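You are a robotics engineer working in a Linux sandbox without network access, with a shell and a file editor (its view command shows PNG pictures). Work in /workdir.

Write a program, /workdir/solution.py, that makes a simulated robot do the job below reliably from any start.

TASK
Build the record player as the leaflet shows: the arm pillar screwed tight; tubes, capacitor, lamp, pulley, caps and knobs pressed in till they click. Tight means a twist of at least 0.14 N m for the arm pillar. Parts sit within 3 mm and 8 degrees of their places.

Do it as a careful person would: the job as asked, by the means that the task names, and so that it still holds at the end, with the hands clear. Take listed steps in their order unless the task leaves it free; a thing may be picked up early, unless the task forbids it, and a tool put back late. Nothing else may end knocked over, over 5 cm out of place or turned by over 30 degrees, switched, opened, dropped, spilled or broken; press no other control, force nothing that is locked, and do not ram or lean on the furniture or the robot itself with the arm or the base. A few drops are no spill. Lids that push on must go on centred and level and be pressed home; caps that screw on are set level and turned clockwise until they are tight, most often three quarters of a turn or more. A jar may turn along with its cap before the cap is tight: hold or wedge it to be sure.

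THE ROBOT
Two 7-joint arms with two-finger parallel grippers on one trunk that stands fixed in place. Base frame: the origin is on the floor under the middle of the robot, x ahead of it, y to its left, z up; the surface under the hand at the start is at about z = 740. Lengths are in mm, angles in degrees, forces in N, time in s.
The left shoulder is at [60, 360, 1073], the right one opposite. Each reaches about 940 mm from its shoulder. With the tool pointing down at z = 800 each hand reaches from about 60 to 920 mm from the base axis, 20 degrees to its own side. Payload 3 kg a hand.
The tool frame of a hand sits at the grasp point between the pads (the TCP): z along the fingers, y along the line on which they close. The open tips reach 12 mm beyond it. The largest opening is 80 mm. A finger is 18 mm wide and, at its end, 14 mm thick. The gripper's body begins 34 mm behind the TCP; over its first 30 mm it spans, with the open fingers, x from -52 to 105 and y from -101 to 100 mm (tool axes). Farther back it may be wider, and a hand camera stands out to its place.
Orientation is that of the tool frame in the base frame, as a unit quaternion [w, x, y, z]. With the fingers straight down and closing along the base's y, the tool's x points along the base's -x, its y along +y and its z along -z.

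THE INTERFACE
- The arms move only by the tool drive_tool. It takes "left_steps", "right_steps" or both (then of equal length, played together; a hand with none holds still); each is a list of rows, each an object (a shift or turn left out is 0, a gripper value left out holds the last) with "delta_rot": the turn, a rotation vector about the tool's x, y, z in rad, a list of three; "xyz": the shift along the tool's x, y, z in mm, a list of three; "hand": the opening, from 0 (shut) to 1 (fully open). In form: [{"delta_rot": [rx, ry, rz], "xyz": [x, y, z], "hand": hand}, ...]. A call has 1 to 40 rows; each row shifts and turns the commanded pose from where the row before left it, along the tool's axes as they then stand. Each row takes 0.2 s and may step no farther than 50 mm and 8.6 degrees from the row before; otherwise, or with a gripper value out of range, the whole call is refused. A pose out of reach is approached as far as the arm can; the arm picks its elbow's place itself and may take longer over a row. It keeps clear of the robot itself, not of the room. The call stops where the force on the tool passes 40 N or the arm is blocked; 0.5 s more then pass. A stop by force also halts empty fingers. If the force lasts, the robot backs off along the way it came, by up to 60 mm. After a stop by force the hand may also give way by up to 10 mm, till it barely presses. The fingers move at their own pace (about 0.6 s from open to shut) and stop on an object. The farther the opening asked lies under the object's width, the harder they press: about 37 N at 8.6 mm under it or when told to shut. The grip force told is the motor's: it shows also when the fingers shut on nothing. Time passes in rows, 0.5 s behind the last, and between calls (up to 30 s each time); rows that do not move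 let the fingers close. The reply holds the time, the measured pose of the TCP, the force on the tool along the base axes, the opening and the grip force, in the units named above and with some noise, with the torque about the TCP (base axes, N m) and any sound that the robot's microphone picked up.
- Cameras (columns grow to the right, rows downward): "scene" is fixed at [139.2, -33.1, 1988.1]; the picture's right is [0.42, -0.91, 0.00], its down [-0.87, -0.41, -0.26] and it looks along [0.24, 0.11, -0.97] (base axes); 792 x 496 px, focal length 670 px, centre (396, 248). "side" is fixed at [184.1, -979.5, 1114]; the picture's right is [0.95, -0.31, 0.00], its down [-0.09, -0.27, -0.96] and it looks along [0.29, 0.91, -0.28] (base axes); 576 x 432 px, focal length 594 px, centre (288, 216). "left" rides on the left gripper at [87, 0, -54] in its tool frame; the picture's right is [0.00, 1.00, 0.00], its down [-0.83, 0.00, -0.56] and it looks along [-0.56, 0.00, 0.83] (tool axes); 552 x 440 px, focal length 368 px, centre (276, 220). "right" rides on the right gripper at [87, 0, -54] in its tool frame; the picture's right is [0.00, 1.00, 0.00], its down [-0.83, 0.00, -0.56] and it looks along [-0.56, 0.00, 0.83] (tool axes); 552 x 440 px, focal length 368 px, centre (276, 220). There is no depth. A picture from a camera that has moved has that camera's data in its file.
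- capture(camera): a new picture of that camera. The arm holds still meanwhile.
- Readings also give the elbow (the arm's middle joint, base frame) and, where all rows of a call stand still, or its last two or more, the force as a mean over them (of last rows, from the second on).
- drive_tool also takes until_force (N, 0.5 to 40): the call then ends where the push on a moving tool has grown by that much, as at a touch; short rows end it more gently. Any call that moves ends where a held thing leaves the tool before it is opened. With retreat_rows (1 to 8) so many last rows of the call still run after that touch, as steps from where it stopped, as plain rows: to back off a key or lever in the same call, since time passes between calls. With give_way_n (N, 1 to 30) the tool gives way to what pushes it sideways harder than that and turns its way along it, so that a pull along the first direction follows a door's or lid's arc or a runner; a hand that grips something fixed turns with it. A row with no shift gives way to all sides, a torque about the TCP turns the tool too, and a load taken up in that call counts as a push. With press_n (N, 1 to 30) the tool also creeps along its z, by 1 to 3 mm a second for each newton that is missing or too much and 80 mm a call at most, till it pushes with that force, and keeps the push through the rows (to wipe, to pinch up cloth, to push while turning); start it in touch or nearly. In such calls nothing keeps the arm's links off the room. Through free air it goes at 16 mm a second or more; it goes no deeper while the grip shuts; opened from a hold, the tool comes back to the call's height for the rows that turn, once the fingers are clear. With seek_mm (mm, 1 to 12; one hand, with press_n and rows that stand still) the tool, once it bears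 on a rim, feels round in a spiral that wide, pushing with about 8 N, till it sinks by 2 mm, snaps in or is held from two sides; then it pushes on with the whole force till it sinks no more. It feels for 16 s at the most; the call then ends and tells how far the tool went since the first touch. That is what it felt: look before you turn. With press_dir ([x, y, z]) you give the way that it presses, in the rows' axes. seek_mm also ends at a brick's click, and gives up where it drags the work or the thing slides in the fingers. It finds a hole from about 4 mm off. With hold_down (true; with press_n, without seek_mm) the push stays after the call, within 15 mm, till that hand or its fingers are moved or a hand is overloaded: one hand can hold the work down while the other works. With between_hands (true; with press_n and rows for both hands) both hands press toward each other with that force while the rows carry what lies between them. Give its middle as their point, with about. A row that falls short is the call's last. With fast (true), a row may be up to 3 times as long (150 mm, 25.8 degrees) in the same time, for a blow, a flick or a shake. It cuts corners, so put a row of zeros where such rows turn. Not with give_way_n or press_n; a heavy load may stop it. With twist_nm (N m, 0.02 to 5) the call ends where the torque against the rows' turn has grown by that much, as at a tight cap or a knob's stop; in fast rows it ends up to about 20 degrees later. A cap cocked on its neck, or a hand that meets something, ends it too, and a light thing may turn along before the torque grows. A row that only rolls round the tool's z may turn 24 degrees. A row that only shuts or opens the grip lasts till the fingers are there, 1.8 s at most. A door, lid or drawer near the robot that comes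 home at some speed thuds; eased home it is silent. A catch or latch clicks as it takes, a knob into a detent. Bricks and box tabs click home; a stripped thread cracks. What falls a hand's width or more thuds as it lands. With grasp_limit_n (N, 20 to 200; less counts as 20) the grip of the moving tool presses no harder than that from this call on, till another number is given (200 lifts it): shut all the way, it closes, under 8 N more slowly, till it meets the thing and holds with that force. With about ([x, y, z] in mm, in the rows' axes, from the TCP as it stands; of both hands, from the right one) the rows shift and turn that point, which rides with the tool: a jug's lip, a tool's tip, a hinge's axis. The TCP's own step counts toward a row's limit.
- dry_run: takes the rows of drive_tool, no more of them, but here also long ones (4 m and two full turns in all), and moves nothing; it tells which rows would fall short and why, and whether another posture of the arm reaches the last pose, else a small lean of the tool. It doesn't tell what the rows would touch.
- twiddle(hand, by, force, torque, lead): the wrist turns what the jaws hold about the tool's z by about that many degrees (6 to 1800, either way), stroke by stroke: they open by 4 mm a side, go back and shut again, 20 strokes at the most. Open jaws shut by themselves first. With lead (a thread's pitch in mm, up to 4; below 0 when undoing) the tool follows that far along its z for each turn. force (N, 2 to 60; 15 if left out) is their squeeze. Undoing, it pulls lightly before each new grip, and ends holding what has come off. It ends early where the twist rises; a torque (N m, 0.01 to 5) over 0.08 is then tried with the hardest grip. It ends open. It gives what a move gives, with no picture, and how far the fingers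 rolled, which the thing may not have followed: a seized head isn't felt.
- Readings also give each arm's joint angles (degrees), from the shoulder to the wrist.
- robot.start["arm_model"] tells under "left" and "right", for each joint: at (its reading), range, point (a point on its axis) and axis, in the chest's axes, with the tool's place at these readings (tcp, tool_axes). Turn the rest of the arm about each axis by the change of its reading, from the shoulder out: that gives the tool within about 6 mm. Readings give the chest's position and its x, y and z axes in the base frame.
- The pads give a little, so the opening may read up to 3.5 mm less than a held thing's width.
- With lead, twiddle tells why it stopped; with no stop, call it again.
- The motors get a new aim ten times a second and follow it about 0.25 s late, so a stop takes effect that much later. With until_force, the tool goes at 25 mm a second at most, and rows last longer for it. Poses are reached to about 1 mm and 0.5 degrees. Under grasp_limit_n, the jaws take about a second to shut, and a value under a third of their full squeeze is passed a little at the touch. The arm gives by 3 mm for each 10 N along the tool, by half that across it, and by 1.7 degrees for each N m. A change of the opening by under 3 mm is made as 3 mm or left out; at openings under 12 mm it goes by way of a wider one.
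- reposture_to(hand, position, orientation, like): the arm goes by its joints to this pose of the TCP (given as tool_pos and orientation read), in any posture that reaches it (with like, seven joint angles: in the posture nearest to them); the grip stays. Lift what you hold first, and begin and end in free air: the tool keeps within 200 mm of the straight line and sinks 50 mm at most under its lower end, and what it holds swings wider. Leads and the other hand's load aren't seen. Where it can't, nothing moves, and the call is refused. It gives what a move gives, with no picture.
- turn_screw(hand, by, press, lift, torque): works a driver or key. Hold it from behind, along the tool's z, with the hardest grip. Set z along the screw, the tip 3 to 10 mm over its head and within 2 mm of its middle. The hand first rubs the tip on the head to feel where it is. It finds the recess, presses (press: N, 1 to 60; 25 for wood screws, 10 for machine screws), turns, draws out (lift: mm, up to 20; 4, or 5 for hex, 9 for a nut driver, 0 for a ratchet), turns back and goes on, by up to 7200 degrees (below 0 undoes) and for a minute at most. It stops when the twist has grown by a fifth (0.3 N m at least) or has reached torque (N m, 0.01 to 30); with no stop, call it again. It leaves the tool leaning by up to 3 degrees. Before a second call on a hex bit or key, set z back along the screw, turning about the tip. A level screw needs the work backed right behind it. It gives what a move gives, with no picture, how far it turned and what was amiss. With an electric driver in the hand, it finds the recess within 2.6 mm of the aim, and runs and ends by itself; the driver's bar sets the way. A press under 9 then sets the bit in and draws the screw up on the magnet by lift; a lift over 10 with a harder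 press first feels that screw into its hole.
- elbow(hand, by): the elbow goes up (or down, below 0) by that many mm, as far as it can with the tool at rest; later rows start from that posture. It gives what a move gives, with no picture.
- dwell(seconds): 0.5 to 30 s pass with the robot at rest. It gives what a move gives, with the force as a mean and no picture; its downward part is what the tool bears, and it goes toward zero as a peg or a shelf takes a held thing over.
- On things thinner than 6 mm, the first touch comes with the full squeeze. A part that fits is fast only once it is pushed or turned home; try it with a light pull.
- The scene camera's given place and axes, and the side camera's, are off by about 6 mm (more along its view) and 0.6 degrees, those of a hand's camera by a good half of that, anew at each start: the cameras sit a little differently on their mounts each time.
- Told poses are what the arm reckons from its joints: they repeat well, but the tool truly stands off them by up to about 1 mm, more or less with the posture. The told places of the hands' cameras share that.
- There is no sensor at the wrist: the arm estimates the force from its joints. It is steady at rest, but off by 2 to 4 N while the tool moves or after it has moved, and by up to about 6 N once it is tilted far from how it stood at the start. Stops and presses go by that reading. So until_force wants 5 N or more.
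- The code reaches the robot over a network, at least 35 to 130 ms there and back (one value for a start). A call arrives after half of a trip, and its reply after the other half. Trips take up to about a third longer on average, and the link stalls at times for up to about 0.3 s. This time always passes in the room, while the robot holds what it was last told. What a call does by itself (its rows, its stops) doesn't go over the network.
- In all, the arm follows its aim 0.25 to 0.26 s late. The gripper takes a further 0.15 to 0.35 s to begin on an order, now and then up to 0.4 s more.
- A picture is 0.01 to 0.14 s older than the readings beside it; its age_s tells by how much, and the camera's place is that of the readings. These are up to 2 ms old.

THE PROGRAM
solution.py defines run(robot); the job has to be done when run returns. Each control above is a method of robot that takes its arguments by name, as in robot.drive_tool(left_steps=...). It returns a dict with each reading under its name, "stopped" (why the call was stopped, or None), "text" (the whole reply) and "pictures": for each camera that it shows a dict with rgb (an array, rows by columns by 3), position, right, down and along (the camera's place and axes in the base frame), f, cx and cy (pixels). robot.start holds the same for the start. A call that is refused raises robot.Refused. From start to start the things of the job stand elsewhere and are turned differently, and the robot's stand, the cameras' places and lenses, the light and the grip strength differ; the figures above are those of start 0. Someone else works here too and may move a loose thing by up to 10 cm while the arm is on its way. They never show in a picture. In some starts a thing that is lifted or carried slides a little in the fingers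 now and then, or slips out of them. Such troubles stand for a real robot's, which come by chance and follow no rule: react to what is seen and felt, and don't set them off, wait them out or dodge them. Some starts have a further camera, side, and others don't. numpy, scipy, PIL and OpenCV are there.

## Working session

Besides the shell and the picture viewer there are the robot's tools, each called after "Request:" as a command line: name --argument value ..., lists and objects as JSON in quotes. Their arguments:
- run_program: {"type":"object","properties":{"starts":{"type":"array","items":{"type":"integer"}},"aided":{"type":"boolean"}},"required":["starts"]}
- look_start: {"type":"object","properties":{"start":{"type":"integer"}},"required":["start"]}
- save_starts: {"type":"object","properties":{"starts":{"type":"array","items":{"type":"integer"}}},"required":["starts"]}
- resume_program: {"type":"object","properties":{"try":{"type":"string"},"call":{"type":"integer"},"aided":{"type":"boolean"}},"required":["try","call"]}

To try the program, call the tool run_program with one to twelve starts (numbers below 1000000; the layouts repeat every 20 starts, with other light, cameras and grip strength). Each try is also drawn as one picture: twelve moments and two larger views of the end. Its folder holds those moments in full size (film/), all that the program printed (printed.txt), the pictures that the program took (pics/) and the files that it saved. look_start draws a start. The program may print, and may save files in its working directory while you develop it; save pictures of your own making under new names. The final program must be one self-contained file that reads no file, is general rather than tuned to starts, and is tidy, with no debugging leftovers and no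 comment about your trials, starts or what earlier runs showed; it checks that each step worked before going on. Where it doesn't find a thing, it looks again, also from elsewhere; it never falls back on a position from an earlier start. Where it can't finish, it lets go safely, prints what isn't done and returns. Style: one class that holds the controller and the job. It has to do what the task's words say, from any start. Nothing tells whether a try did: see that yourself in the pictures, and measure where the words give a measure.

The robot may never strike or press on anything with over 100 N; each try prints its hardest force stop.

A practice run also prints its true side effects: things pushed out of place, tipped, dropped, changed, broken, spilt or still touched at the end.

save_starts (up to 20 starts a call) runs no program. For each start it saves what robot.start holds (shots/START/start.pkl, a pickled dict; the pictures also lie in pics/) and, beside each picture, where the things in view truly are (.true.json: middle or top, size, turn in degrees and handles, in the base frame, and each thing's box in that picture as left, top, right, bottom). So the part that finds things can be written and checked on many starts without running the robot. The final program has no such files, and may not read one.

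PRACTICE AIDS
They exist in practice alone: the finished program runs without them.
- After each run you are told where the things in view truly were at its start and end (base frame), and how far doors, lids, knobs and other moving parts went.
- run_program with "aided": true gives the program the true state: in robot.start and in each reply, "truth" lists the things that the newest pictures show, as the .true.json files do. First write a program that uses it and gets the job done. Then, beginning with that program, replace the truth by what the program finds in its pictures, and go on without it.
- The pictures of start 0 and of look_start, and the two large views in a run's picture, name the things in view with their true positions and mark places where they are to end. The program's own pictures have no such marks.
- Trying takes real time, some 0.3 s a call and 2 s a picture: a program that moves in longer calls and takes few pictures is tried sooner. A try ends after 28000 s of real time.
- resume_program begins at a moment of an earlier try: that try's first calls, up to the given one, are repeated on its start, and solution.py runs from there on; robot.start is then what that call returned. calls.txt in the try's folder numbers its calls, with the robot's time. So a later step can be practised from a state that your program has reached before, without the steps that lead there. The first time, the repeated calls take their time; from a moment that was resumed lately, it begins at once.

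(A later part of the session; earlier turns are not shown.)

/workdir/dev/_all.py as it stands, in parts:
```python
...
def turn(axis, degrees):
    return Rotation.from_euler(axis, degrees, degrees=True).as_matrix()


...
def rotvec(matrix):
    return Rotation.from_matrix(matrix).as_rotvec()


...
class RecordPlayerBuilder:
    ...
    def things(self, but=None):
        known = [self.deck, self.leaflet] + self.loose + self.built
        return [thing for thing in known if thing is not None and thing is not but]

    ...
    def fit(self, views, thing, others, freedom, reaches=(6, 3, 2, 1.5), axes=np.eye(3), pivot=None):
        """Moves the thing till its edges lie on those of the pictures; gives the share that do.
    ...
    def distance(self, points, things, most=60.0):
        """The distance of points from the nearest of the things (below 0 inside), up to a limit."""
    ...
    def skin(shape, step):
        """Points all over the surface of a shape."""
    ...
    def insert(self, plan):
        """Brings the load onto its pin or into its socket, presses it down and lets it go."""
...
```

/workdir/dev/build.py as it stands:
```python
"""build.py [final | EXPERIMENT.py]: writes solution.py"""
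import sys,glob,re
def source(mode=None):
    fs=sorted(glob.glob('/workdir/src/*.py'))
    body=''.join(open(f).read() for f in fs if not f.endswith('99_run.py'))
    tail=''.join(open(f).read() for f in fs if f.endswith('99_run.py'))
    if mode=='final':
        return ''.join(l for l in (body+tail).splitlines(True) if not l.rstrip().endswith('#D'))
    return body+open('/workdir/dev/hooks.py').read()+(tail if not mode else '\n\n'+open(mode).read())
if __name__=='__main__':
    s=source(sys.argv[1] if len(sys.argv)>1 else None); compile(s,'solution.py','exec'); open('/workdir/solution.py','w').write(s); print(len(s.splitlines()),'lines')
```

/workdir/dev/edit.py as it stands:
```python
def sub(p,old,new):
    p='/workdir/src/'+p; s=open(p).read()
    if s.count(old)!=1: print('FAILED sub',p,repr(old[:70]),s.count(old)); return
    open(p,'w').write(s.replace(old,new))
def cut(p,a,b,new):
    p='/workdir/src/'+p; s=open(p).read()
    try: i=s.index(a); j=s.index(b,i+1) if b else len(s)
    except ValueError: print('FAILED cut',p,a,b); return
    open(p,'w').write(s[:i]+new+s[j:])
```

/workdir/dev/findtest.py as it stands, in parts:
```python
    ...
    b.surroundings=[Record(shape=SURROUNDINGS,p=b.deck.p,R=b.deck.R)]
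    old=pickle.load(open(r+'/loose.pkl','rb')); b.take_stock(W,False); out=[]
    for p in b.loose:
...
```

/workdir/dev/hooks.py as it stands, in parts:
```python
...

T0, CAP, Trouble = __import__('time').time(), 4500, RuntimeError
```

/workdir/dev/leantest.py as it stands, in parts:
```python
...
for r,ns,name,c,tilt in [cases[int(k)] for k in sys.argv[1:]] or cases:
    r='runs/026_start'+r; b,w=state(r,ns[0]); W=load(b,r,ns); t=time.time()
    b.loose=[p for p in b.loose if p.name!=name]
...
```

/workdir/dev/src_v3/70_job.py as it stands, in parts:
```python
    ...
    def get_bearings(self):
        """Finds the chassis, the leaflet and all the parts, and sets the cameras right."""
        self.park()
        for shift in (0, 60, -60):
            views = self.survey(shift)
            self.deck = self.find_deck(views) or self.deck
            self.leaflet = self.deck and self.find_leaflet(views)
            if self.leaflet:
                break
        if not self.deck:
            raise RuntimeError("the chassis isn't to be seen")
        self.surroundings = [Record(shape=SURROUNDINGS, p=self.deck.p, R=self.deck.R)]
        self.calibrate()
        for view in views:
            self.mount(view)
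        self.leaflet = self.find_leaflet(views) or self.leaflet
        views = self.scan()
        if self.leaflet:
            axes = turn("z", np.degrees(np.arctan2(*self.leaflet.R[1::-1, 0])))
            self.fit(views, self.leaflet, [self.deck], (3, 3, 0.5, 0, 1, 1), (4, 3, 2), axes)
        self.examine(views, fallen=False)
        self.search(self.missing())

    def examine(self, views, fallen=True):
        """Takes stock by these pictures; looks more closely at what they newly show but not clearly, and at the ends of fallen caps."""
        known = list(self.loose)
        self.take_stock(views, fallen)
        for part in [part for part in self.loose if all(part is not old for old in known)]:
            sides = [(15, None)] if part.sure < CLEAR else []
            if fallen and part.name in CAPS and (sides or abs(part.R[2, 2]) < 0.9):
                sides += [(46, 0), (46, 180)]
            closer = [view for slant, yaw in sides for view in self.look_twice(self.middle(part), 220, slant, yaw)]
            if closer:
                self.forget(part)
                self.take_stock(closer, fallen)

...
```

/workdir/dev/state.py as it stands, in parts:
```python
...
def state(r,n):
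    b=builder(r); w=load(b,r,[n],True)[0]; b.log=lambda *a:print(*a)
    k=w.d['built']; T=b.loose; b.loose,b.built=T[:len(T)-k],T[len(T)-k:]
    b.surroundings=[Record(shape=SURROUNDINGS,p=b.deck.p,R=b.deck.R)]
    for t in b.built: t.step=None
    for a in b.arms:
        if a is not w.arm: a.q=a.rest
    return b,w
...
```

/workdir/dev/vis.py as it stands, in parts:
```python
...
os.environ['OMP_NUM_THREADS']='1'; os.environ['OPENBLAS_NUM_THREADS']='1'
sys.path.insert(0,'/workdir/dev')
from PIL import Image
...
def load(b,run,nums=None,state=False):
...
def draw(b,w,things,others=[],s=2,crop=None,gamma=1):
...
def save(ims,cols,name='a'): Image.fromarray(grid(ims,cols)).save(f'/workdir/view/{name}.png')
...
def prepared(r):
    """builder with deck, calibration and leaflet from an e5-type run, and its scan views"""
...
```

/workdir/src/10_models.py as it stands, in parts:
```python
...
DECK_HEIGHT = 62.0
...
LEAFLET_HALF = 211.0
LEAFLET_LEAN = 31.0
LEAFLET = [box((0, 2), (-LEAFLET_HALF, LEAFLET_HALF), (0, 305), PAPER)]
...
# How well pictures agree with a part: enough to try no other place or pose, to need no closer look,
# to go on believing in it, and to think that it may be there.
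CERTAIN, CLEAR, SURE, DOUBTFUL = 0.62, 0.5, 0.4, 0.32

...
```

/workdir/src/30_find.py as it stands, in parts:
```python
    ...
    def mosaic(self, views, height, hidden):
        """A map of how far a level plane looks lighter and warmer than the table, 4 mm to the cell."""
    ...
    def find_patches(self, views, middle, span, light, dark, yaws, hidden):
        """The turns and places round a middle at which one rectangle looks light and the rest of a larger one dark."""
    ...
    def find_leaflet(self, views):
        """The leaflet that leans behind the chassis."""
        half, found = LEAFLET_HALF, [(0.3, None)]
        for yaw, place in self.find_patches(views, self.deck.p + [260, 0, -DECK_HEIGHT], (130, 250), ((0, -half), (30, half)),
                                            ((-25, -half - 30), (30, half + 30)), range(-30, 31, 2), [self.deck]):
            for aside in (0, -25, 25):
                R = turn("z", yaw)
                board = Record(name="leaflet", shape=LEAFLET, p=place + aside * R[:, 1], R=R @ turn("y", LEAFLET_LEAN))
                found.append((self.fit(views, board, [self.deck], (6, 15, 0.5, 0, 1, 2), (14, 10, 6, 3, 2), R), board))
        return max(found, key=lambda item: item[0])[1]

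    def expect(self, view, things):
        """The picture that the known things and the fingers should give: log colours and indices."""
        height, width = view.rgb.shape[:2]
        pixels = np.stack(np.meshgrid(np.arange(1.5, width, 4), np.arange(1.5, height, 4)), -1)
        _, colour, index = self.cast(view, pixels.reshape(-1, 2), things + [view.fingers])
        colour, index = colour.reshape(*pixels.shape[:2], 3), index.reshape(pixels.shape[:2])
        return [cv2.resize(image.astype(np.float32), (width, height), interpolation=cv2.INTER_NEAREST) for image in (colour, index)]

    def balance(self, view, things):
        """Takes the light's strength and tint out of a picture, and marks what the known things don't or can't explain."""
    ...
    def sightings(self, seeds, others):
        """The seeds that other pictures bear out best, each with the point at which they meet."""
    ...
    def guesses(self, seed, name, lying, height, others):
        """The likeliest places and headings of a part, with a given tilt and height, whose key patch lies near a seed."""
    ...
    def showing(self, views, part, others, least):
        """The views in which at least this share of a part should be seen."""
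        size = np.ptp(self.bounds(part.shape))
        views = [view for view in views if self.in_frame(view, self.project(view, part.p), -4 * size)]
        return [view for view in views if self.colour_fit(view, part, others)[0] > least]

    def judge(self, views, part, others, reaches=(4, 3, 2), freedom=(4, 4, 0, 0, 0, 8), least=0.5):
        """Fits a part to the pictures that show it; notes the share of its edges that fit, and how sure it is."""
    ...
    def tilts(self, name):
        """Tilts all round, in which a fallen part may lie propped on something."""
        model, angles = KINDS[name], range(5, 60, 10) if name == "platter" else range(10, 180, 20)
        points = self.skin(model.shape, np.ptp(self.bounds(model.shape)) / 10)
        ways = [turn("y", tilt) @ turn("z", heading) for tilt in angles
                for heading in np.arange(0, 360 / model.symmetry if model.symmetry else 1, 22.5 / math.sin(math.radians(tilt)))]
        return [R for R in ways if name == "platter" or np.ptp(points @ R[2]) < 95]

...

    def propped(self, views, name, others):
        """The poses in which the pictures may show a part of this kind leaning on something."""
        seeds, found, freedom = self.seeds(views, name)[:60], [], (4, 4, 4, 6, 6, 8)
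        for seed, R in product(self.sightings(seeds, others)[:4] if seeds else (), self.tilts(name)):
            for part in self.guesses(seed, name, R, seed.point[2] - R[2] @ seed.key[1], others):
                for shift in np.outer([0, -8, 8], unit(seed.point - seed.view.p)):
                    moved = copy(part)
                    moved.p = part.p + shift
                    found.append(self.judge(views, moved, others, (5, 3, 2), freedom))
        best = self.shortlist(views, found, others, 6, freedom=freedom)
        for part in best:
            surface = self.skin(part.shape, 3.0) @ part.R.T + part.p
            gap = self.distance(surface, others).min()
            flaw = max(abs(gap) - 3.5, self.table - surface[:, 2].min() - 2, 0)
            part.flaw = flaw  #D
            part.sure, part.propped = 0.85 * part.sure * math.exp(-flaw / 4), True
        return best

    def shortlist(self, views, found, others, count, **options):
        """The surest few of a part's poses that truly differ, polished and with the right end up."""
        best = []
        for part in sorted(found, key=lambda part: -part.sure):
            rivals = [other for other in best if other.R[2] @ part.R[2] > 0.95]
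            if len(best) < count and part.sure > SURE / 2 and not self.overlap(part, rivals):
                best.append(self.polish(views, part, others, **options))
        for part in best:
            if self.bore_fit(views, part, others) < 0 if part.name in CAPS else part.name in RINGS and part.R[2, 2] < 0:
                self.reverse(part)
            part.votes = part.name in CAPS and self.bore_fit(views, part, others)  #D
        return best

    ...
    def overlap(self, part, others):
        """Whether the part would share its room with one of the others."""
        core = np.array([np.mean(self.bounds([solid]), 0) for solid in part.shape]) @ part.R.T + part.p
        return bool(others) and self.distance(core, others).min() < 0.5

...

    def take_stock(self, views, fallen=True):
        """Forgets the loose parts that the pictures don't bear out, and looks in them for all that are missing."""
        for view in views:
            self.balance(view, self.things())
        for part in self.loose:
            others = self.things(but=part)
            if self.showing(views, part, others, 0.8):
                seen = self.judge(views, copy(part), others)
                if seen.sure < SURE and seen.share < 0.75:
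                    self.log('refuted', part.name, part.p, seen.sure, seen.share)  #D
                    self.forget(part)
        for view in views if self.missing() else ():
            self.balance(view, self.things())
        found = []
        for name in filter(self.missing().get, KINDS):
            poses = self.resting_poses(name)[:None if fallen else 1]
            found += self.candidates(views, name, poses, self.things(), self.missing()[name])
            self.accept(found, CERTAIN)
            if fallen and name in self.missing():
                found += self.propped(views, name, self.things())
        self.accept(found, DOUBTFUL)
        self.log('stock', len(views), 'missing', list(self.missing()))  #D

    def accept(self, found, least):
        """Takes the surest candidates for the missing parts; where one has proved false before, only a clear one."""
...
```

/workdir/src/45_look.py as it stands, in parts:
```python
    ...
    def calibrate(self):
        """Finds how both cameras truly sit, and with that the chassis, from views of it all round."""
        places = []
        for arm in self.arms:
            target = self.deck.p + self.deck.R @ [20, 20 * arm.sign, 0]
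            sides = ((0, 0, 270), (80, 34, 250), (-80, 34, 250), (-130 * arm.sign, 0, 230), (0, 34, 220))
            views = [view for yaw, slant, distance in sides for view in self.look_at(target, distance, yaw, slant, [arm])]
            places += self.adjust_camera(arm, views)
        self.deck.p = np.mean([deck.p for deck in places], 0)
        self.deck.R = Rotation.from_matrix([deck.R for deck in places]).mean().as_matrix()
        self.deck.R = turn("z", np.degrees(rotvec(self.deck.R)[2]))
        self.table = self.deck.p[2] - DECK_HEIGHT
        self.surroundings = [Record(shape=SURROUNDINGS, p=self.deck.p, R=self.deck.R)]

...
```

View /workdir/view/a.png

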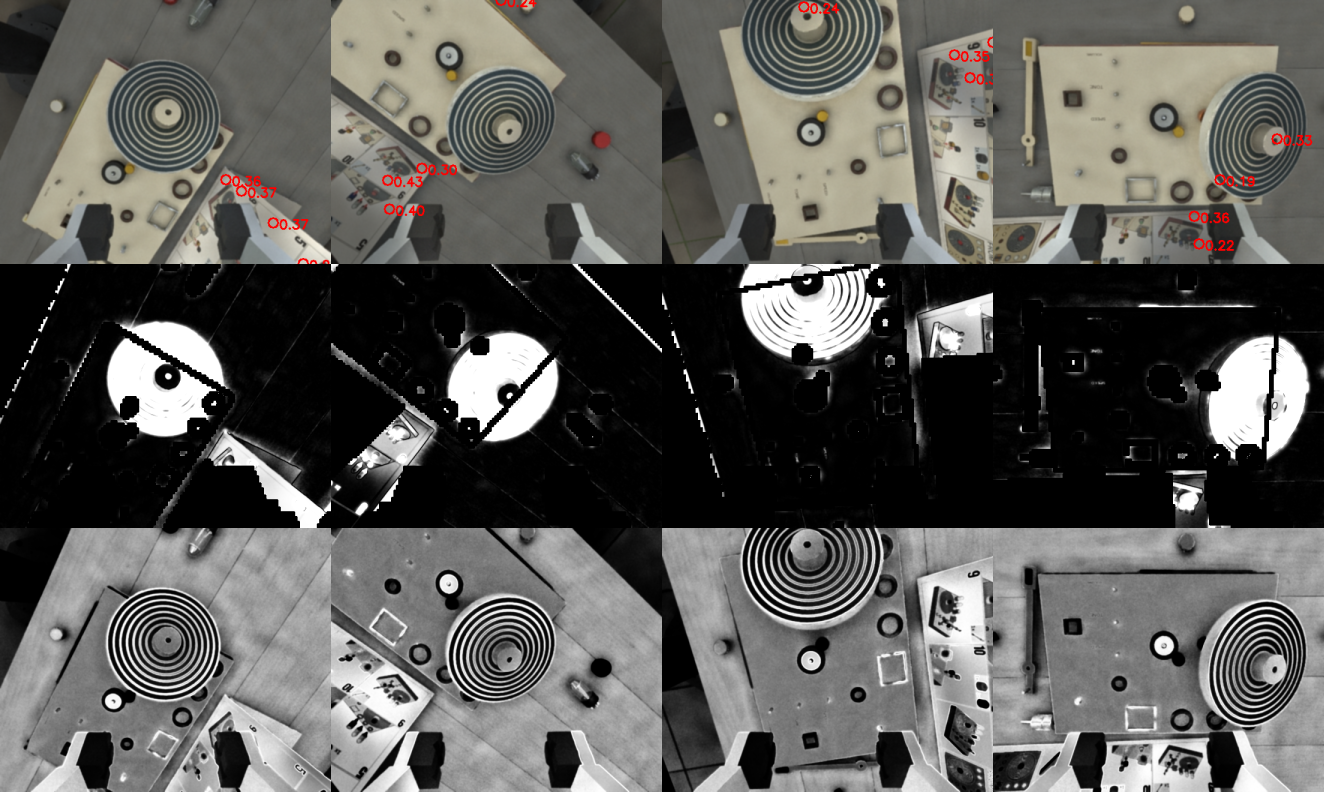

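```bash
cd /workdir; cat > dev/t.py <<'E'
from state import *
import re
for r in sorted(glob.glob('runs/02[2-6]_start*')):
    ns=[int(os.path.basename(f).split('_')[1]) for f in glob.glob(r+'/shot_*.pkl')]
    if not ns: continue
    n=sorted(ns)[min(len(ns)-1,36)]
    b,w=state(r,n); L=b.leaflet
    print(r,len(ns),(L.p-b.deck.p).round(),np.degrees(np.arctan2(L.R[1,0],L.R[0,0])).round(1),np.degrees(np.arcsin(L.R[0,2])).round(1))
for s in range(20):
    r=(glob.glob(f'runs/009_start{s}')+glob.glob(f'runs/010_start{s}'))[0]; b,W=prepared(r); L=b.leaflet
    print(s,b.deck.p.round(),(L.p-b.deck.p).round(),np.degrees(np.arctan2(L.R[1,0],L.R[0,0])).round(1))
E
python dev/t.py; python - <<'E'
import json,glob
f=sorted(glob.glob('/workdir/shots/*/pics/*scene.true.json'))[0]
d=json.load(open(f)); print([t['name'] for t in (d if isinstance(d,list) else d['things'])])
E
```

```text
runs/022_start7 403 [209. -44. -61.] -5.4 31.3
runs/024_start10 145 [253.  83. -61.] -1.7 28.3
runs/024_start13 143 [180. -95. -62.] 2.7 30.4
runs/024_start16 150 [219.  -0. -60.] -0.2 26.2
runs/024_start17 187 [233. -38. -60.] -1.0 28.6
runs/024_start18 143 [232.  33. -60.] -2.2 28.8
runs/024_start19 152 [229.  38. -60.] -0.0 26.9
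runs/026_start200 52 [216.  27. -61.] 6.0 30.1
runs/026_start202 288 [235.  20. -60.] -2.9 26.9
runs/026_start203 37 [234. -28. -60.] -2.5 27.5
runs/026_start205 323 [232.   3. -59.] -5.3 26.5
runs/026_start207 351 [208. -45. -61.] -5.4 27.6
runs/026_start208 121 [ 178. -190.  -61.] 2.1 29.4
0 [475. 100. 802.] [217.  15. -57.] 6.0
1 [575. -50. 802.] [201. -19. -58.] -0.4
2 [575. 100. 802.] [234.  21. -57.] -2.9
3 [475. -50. 802.] [233. -28. -58.] -2.8
4 [625.  50. 802.] [233. -36. -58.] -2.8
5 [575. 100. 802.] [231.   4. -56.] -5.2
6 [525.  51. 802.] [202.  39. -57.] -1.1
7 [475.   0. 802.] [207. -45. -57.] -5.3
8 [575.   0. 802.] [ 174. -113.  -58.] 2.3
9 [675. -50. 802.] [241.   5. -58.] 1.1
10 [674. -50. 802.] [250.  82. -58.] -1.9
11 [675. 100. 802.] [254.   3. -59.] 1.3
12 [ 575. -100.  802.] [210.  77. -57.] 0.2
13 [625.   0. 803.] [179. -96. -59.] 2.6
14 [ 675. -100.  802.] [231. -78. -58.] 2.1
15 [575.  -0. 802.] [197.  38. -58.] 8.1
16 [ 574. -100.  802.] [219.  -1. -58.] -0.0
17 [575.  50. 802.] [232. -39. -58.] -1.0
18 [ 525. -100.  802.] [231.  33. -57.] -2.1
19 [575. 100. 803.] [228.  38. -58.] -0.2
['idler wheel', 'platter bearing', 'platter', 'output transformer', 'arm rest', 'tone arm', 'counterweight', 'motor pulley', 'spindle cap', 'amplifier tube', 'amplifier tube', 'capacitor', 'pilot lamp', 'arm pillar', 'pivot cap', 'control knob']
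```

```bash
cd /workdir; cat > dev/t.py <<'E'
from state import *
r='runs/026_start208'; b,w=state(r,36); W=load(b,r,range(1,9)); L=b.leaflet
half=LEAFLET_HALF
P=b.find_patches(W, b.deck.p + [260, 0, -DECK_HEIGHT], (130, 250), ((0, -half), (30, half)),((-25, -half - 30), (30, half + 30)), range(-30, 31, 2), [b.deck])
print([(y,(p-b.deck.p).round().tolist()) for y,p in P])
for dy in range(-40,141,20):
    l=copy(L); l.p=L.p+dy*L.R[:,1]; R=turn('z',2.1)
    s=b.fit(W,l,[b.deck],(6,15,.5,0,1,2),(14,10,6,3,2),R); print(dy,round(s,3),(l.p-b.deck.p).round())
g,m=b.mosaic(W,b.table,[b.deck])
M=np.repeat(((m[::-1,::-1]+.5)*255).clip(0,255).astype('u1')[...,None],3,2); M=cv2.resize(M,(552,440))
save([cv2.resize(i,None,fx=.75,fy=.75,interpolation=cv2.INTER_AREA) for i in [draw(b,v,[L],[b.deck],1) for v in W]+[M]],3)
E
python dev/t.py
```

```text
[(-14, [203.0, -76.0, -62.0]), (2, [179.0, -168.0, -62.0]), (6, [239.0, -84.0, -62.0]), (10, [251.0, -180.0, -62.0]), (-10, [287.0, -92.0, -62.0])]
-40 0.564 [ 182. -226.  -60.]
-20 0.471 [ 181. -205.  -60.]
0 0.47 [ 180. -191.  -60.]
20 0.456 [ 180. -177.  -60.]
40 0.385 [ 178. -157.  -60.]
60 0.404 [ 178. -126.  -61.]
80 0.797 [ 177. -114.  -60.]
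100 0.452 [ 177. -100.  -60.]
120 0.393 [175. -67. -60.]
140 0.429 [175. -48. -61.]
```

View /workdir/view/a.png

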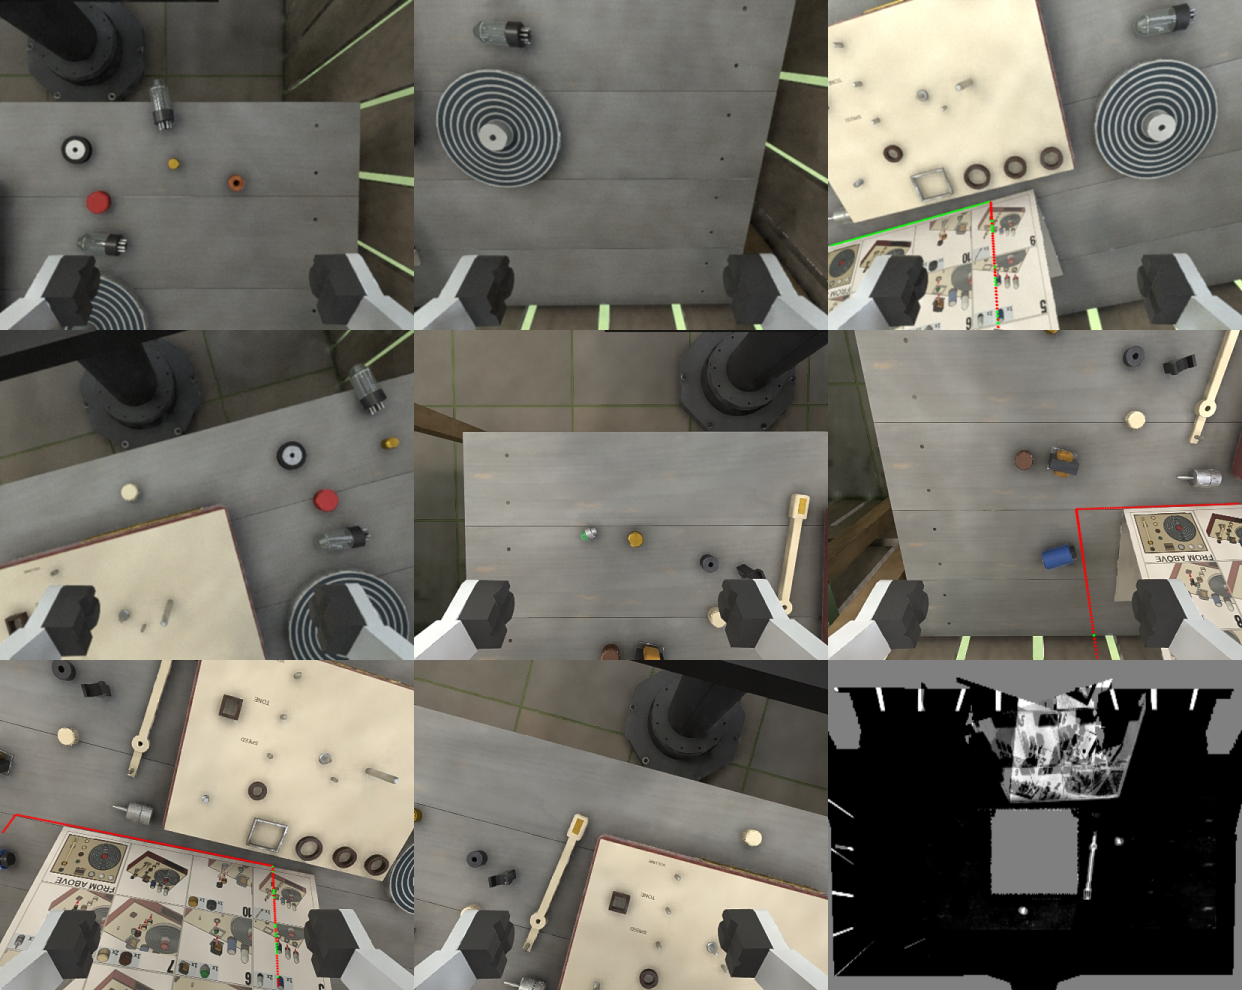

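```bash
cd /workdir; cat > dev/t2.py <<'E'
import sys; sys.path.insert(0,'/workdir/dev')
from edit import *
cut('30_find.py','''        half, found = LEAFLET_HALF, [(0.3, None)]''','''    def expect(''','''        def best(starts):
            boards = [(Record(name="leaflet", shape=LEAFLET, p=place + aside * R[:, 1], R=R @ turn("y", LEAFLET_LEAN)), R)
                      for place, R, asides in starts for aside in asides]
            shares = [self.fit(views, board, [self.deck], (6, 15, 0.5, 0, 1, 2), (14, 10, 6, 3, 2), R) for board, R in boards]
            return boards[np.argmax(shares)][0] if max(shares, default=0) > 0.3 else None

        half = LEAFLET_HALF
        patches = self.find_patches(views, self.deck.p + [260, 0, -DECK_HEIGHT], (130, 250), ((0, -half), (30, half)),
                                    ((-25, -half - 30), (30, half + 30)), range(-30, 31, 2), [self.deck])
        board = best((place, turn("z", yaw), (0, -25, 25)) for yaw, place in patches)
        return board and best([(board.p, self.heading(board), range(-150, 151, 15))])

    @staticmethod
    def heading(thing):
        """Level axes that face the way a thing does."""
        return turn("z", np.degrees(np.arctan2(thing.R[1, 0], thing.R[0, 0])))

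''')
sub('70_job.py','''            axes = turn("z", np.degrees(np.arctan2(*self.leaflet.R[1::-1, 0])))
            self.fit(views, self.leaflet, [self.deck], (3, 3, 0.5, 0, 1, 1), (4, 3, 2), axes)''','''            self.fit(views, self.leaflet, [self.deck], (3, 3, 0.5, 0, 1, 1), (4, 3, 2), self.heading(self.leaflet))''')
sub('45_look.py','''        self.deck.R = Rotation.from_matrix([deck.R for deck in places]).mean().as_matrix()
        self.deck.R = turn("z", np.degrees(rotvec(self.deck.R)[2]))
''','''        self.deck.R = Rotation.from_matrix([self.heading(deck) for deck in places]).mean().as_matrix()
''')
cut('30_find.py','''    def propped(''','''    def shortlist(''','''    def propped(self, views, name, others):
        """The poses in which the pictures may show a part of this kind leaning on something."""
        seeds, found, freedom = self.seeds(views, name)[:60], [], (4, 4, 4, 6, 6, 8)
        for seed, R in product(self.sightings(seeds, others)[:4] if seeds else (), self.tilts(name)):
            for part in self.guesses(seed, name, R, seed.point[2] - R[2] @ seed.key[1], others):
                found.append(self.judge(views, part, others, (6, 4, 3, 2), freedom))
                part.sure *= self.support(part, others)
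        best = self.shortlist(views, found, others, 6, freedom=freedom)
        for part in best:
            part.sure, part.propped = 0.85 * part.sure * self.support(part, others), True
        return best

    def support(self, part, others):
        """How credible it is that a part leans on one of the others, without sinking into it or into the table."""
        surface = self.skin(part.shape, 3.0) @ part.R.T + part.p
        flaw = max(abs(self.distance(surface, others).min()) - 3.5, self.table - surface[:, 2].min() - 2, 0)
        part.flaw = flaw  #D
        return math.exp(-flaw / 4)

''')
E
python dev/t2.py; cat > dev/t.py <<'E'
from state import *
for r in sorted(glob.glob('runs/02[4-6]_start*')):
    if not glob.glob(r+'/shot_036*'): continue
    b,w=state(r,36); W=load(b,r,range(1,9)); t=time.time(); L=b.find_leaflet(W)
    print(r[5:],(L.p-b.leaflet.p).round(),round(b.fit(W,copy(L),[b.deck],(1,1,1,0,0,0),(2,)),2),round(time.time()-t))
E
sed -i "s/b,w=state(r,ns\[0\]); W=load(b,r,ns); t=time.time()/b,w=state(r,ns[0]); W=load(b,r,ns); t=time.time()\n    if r.endswith('208'): b.leaflet.p+=77*b.leaflet.R[:,1]/" dev/leantest.py
(timeout 540 python dev/t.py > /tmp/a.txt 2>&1 &  timeout 540 python dev/leantest.py 0 5 2 3 > /tmp/b.txt 2>&1; wait); cat /tmp/a.txt /tmp/b.txt
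```

```text
024_start10 [ 4.  1. -1.] 0.46 2
024_start13 [ 5. -1.  1.] 0.72 2
024_start16 [-3. -0. -2.] 0.62 2
024_start17 [-1.  1. -1.] 0.57 2
024_start18 [ 0. -1. -2.] 0.66 2
024_start19 [ 7.  2. -0.] 0.79 2
026_start200 [ 1. -7.  1.] 0.59 2
026_start202 [ 0. -4. -1.] 0.87 2
026_start203 [ 1. -2. -2.] 0.71 2
026_start205 [ 0. -1. -2.] 0.8 2
026_start207 [ 0. -0.  1.] 0.79 2
026_start208 [-0. 76. -0.] 0.8 2
spindle cap [73.2, 59.4, 17.2] 65 sightings [([73.0, 59.0, 10.0], 0.439), ([71.0, 58.0, 22.0], 0.415)]
    0.32 flaw 0.0 [68.4 57.8 17.5] tilt 85 [0.63 0.65 0.55 4.  ] 11 s
    0.18 flaw 2.6 [73.2 60.  10.6] tilt 47 [0.63 0.58 0.69 4.  ] 11 s
    0.17 flaw 1.8 [70.7 58.  14.9] tilt 50 [0.52 0.53 0.69 4.  ] 11 s
spindle cap [73.2, 59.4, 17.2] 65 sightings [([72.0, 59.0, 12.0], 0.194), ([72.0, 56.0, 12.0], 0.193)]
    0.41 flaw 0.0 [72.4 60.1 15. ] tilt 69 [0.7  0.7  0.69 2.  ] 8 s
    0.21 flaw 2.6 [72.  60.   8.5] tilt 11 [0.7  0.71 0.67 2.  ] 8 s
    0.21 flaw 2.4 [74.  60.4 11. ] tilt 48 [0.66 0.64 0.7  2.  ] 8 s
platter [2.4, 140, 33.8] 21 sightings [([2.0, 158.0, 36.0], 0.138), ([2.0, 156.0, 42.0], 0.114), ([-19.0, 59.0, 24.0], 0.039), ([-19.0, 58.0, 26.0], 0.038)]
    0.65 flaw 0.0 [  2.4 139.9  32.5] tilt 22 [0.96 0.7  0.92 4.  ] 47 s
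capacitor [88.4, 35.4, 32.2] 18 sightings [([100.0, 36.0, 8.0], 0.111), ([99.0, 39.0, 8.0], 0.107)]
    0.45 flaw 0.0 [88.5 37.1 31.7] tilt 18 [0.82 0.5  0.86 4.  ] 8 s
```

```bash
cd /workdir; grep -h refuted runs/02[456]*/log.txt | wc -l; cat > dev/t.py <<'E'
from state import *
rng=np.random.default_rng(0); out={0:[],1:[]}
for r in ['207','208','202','205']:
    r='runs/026_start'+r
    fs=sorted(glob.glob(r+'/shot_*.pkl')); tags=[(int(os.path.basename(f).split('_')[1]),f) for f in fs]
    rec=[n for n,f in tags if 'recover' in f and n<170]; groups=[]
    for n in rec:
        if groups and n==groups[-1][-1]+1 and len(groups[-1])<4: groups[-1].append(n)
        else: groups.append([n])
    for g in groups[:7]:
        b,w=state(r,g[0]); W=load(b,r,g)
        for v in W: b.balance(v,b.things())
        for p in list(b.loose):
            O=b.things(but=p)
            for fake in (0,1):
                q=copy(p)
                if fake:
                    q.p=p.p+turn('z',rng.uniform(0,360))@[rng.uniform(25,80),0,0]
                    if b.overlap(q,O): continue
                V=b.showing(W,q,O,0.8)
                if not V: continue
                j=b.judge(W,copy(q),O); S=[b.judge([v],copy(q),O) for v in V]; s=max(S,key=lambda s:s.sure)
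                out[fake].append((j.sure,j.share,s.sure,s.share))
                if not fake and j.sure<.4 and j.share<.75 or fake and s.sure>.3: print(r[-3:],g[0],fake,p.name,len(V),np.round(out[fake][-1],2),round(min(np.linalg.norm(v.p-q.p) for v in V)))
for k in out: a=np.array(out[k]); print(k,len(a)); print(np.percentile(a,[0,2,5,10,50,90,95,98,100],axis=0).T)
E
timeout 540 python dev/t.py
```

```text
20
207 47 0 pulley 4 [0.39 0.63 0.53 0.78] 361
207 60 1 tone arm 1 [0.31 0.44 0.31 0.44] 435
207 100 1 tube 4 [0.2  0.28 0.34 0.46] 364
207 145 0 arm pillar 2 [0.08 0.08 0.09 0.1 ] 336
207 145 0 lamp 2 [0.06 0.07 0.06 0.07] 367
208 63 1 arm pillar 2 [0.3  0.43 0.34 0.51] 424
208 83 0 pivot cap 1 [0.34 0.59 0.34 0.59] 831
202 80 0 tube 1 [0.4  0.46 0.4  0.46] 517
0 170
[[0.06 0.39 0.44 0.47 0.65 0.81 0.83 0.86 0.89]
 [0.07 0.48 0.54 0.56 0.79 0.94 0.97 0.98 0.99]
 [0.06 0.41 0.47 0.5  0.7  0.83 0.87 0.88 0.89]
 [0.07 0.5  0.54 0.59 0.84 0.95 0.98 0.99 1.  ]]
1 151
[[0.   0.01 0.01 0.01 0.08 0.18 0.21 0.24 0.31]
 [0.03 0.03 0.05 0.06 0.14 0.27 0.32 0.41 0.44]
 [0.   0.01 0.01 0.01 0.08 0.2  0.22 0.26 0.34]
 [0.03 0.03 0.05 0.06 0.15 0.29 0.34 0.44 0.51]]
```

```bash
cd /workdir; cat > dev/t2.py <<'E'
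import sys; sys.path.insert(0,'/workdir/dev')
from edit import *
sub('10_models.py','''# to go on believing in it, and to think that it may be there.
CERTAIN, CLEAR, SURE, DOUBTFUL = 0.62, 0.5, 0.4, 0.32''','''# to reach for it, and to think that it may be there at all.
CERTAIN, CLEAR, DOUBTFUL, FAINT = 0.62, 0.5, 0.32, 0.25''')
sub('30_find.py','part.sure > SURE / 2 and','part.sure > 0.8 * FAINT and')
sub('30_find.py','if seen.sure < SURE and seen.share < 0.75:','if seen.sure < FAINT:')
sub('30_find.py','def take_stock(self, views, fallen=True):','def take_stock(self, views, fallen, least):')
sub('30_find.py','self.accept(found, DOUBTFUL)','self.accept(found, least)')
sub('70_job.py','''        self.take_stock(views, fallen)
''','''        self.take_stock(views, fallen, FAINT)
''')
sub('70_job.py','''self.take_stock(closer, fallen)''','''self.take_stock(closer, fallen, DOUBTFUL)''')
E
python dev/t2.py; grep -n "SURE" src/*.py; sed -i 's/b.take_stock(W,False)/b.take_stock(W,False,FAINT)/' dev/findtest.py; (timeout 540 python dev/findtest.py 0 1 2 3 4 5 6 7 8 9 > /tmp/a.txt 2>&1 &  timeout 540 python dev/findtest.py 10 11 12 13 14 15 16 17 18 19 > /tmp/b.txt 2>&1; wait); cat /tmp/a.txt /tmp/b.txt
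```

```text
0 48 s 327 MB [] []
1 39 s 356 MB [] ['arm pillar e2.7 0.53 (was 0.53)', 'bearing e0.2 0.46 (was 0.51)']
2 59 s 361 MB [] []
3 67 s 364 MB [] []
4 55 s 368 MB [] []
5 47 s 373 MB [] []
6 52 s 377 MB [] ['capacitor e0.1 0.45 (was 0.46)', 'counterweight e0.2 0.44 (was 0.43)']
7 56 s 380 MB [] []
8 51 s 384 MB [] ['tube e0.6 0.50 (was 0.50)', 'tube e0.4 0.47 (was 0.40)']
9 63 s 388 MB [] ['arm pillar e0.5 0.49 (was 0.55)', 'pivot cap e1.7 0.49 (was 0.54)', 'counterweight e0.2 0.44 (was 0.46)', 'arm rest e0.2 0.42 (was 0.51)']
10 51 s 329 MB [] ['arm pillar e0.6 0.46 (was 0.50)']
11 54 s 356 MB [] []
12 55 s 361 MB [] []
13 60 s 364 MB [] ['capacitor e0.3 0.50 (was 0.58)', 'tube e0.7 0.49 (was 0.52)']
14 61 s 369 MB [] ['capacitor e1.5 0.47 (was 0.41)']
15 53 s 372 MB [] []
16 64 s 376 MB [] ['capacitor e1.7 0.57 (was 0.60)', 'arm pillar e0.3 0.49 (was 0.51)']
17 56 s 381 MB [] []
18 55 s 384 MB [] []
```

```bash
cd /workdir; (timeout 560 python dev/plantest.py 0 1 2 3 4 5 6 7 8 9 > /tmp/a.txt 2>&1 &  timeout 560 python dev/plantest.py 11 12 13 14 15 16 17 18 19 > /tmp/b.txt 2>&1; wait); cat /tmp/a.txt /tmp/b.txt | cut -c1-420
```

```text
0 131 s: RELAY tube r 90 c21.0 h18 e8 w30 g8/4; RELAY lamp l 0 c25.8 h12 e-8 w23 g8/8
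1 138 s: RELAY tube r 90 c22.1 h35 e-7 w44 g8/8; RELAY lamp r 90 c22.9 h12 e5 w18 g8/8; RELAY arm pillar l -75 c13.1 h5 e-2 w27 g8/8; RELAY tone arm r 5 c15.3 h21 e0 w6 g8/8
2 121 s: RELAY lamp r -50 c21.5 h13 e-8 w18 g8/8; RELAY tone arm r 5 c15.6 h21 e0 w6 g8/8
3 158 s: capacitor l 65 c6.6 h27 e5 w32 g3/6; RELAY tube r 90 c18.4 h36 e8 w27 g3/8; RELAY lamp r -65 c21.5 h12 e-7 w18 g8/8; arm pillar r 75 c8.2 h28 e8 w27 g3/8; RELAY tone arm r -10 c17.0 h22 e0 w6 g8/8
11 135 s: arm pillar r 80 c9.4 h28 e8 w27 g6/8
12 103 s: RELAY lamp r -70 c22.4 h12 e-7 w18 g8/8; tone arm l 0 c7.5 h14 e0 w12 g8/8
13 132 s: capacitor r 60 c8.2 h42 e7 w32 g3/8; tube l -65 c6.0 h41 e-5 w27 g4/8; RELAY tube l -85 c15.7 h17 e-5 w30 g3/8; RELAY lamp r 90 c23.5 h12 e5 w18 g8/8; RELAY tone arm r -5 c15.3 h21 e0 w6 g8/8
14 87 s: RELAY capacitor l -28 c14.9 h29 e0 w57 g8/8
```

```bash
cd /workdir; sed -i 's/time(), 4500/time(), 5400/' dev/hooks.py; python dev/build.py dev/x_drop.py; ALL=0 nohup python dev/plantest.py 4 5 6 7 8 9 15 16 17 18 19 10:'arm pillar' > /tmp/plan.txt 2>&1 &
rm -rf runs/026_start20[035]/shot_* runs/024_*/shot_*; df -h /workdir | tail -1
```

```text
2202 lines
/dev/vda        252G  4.6G   77G   6% /
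```

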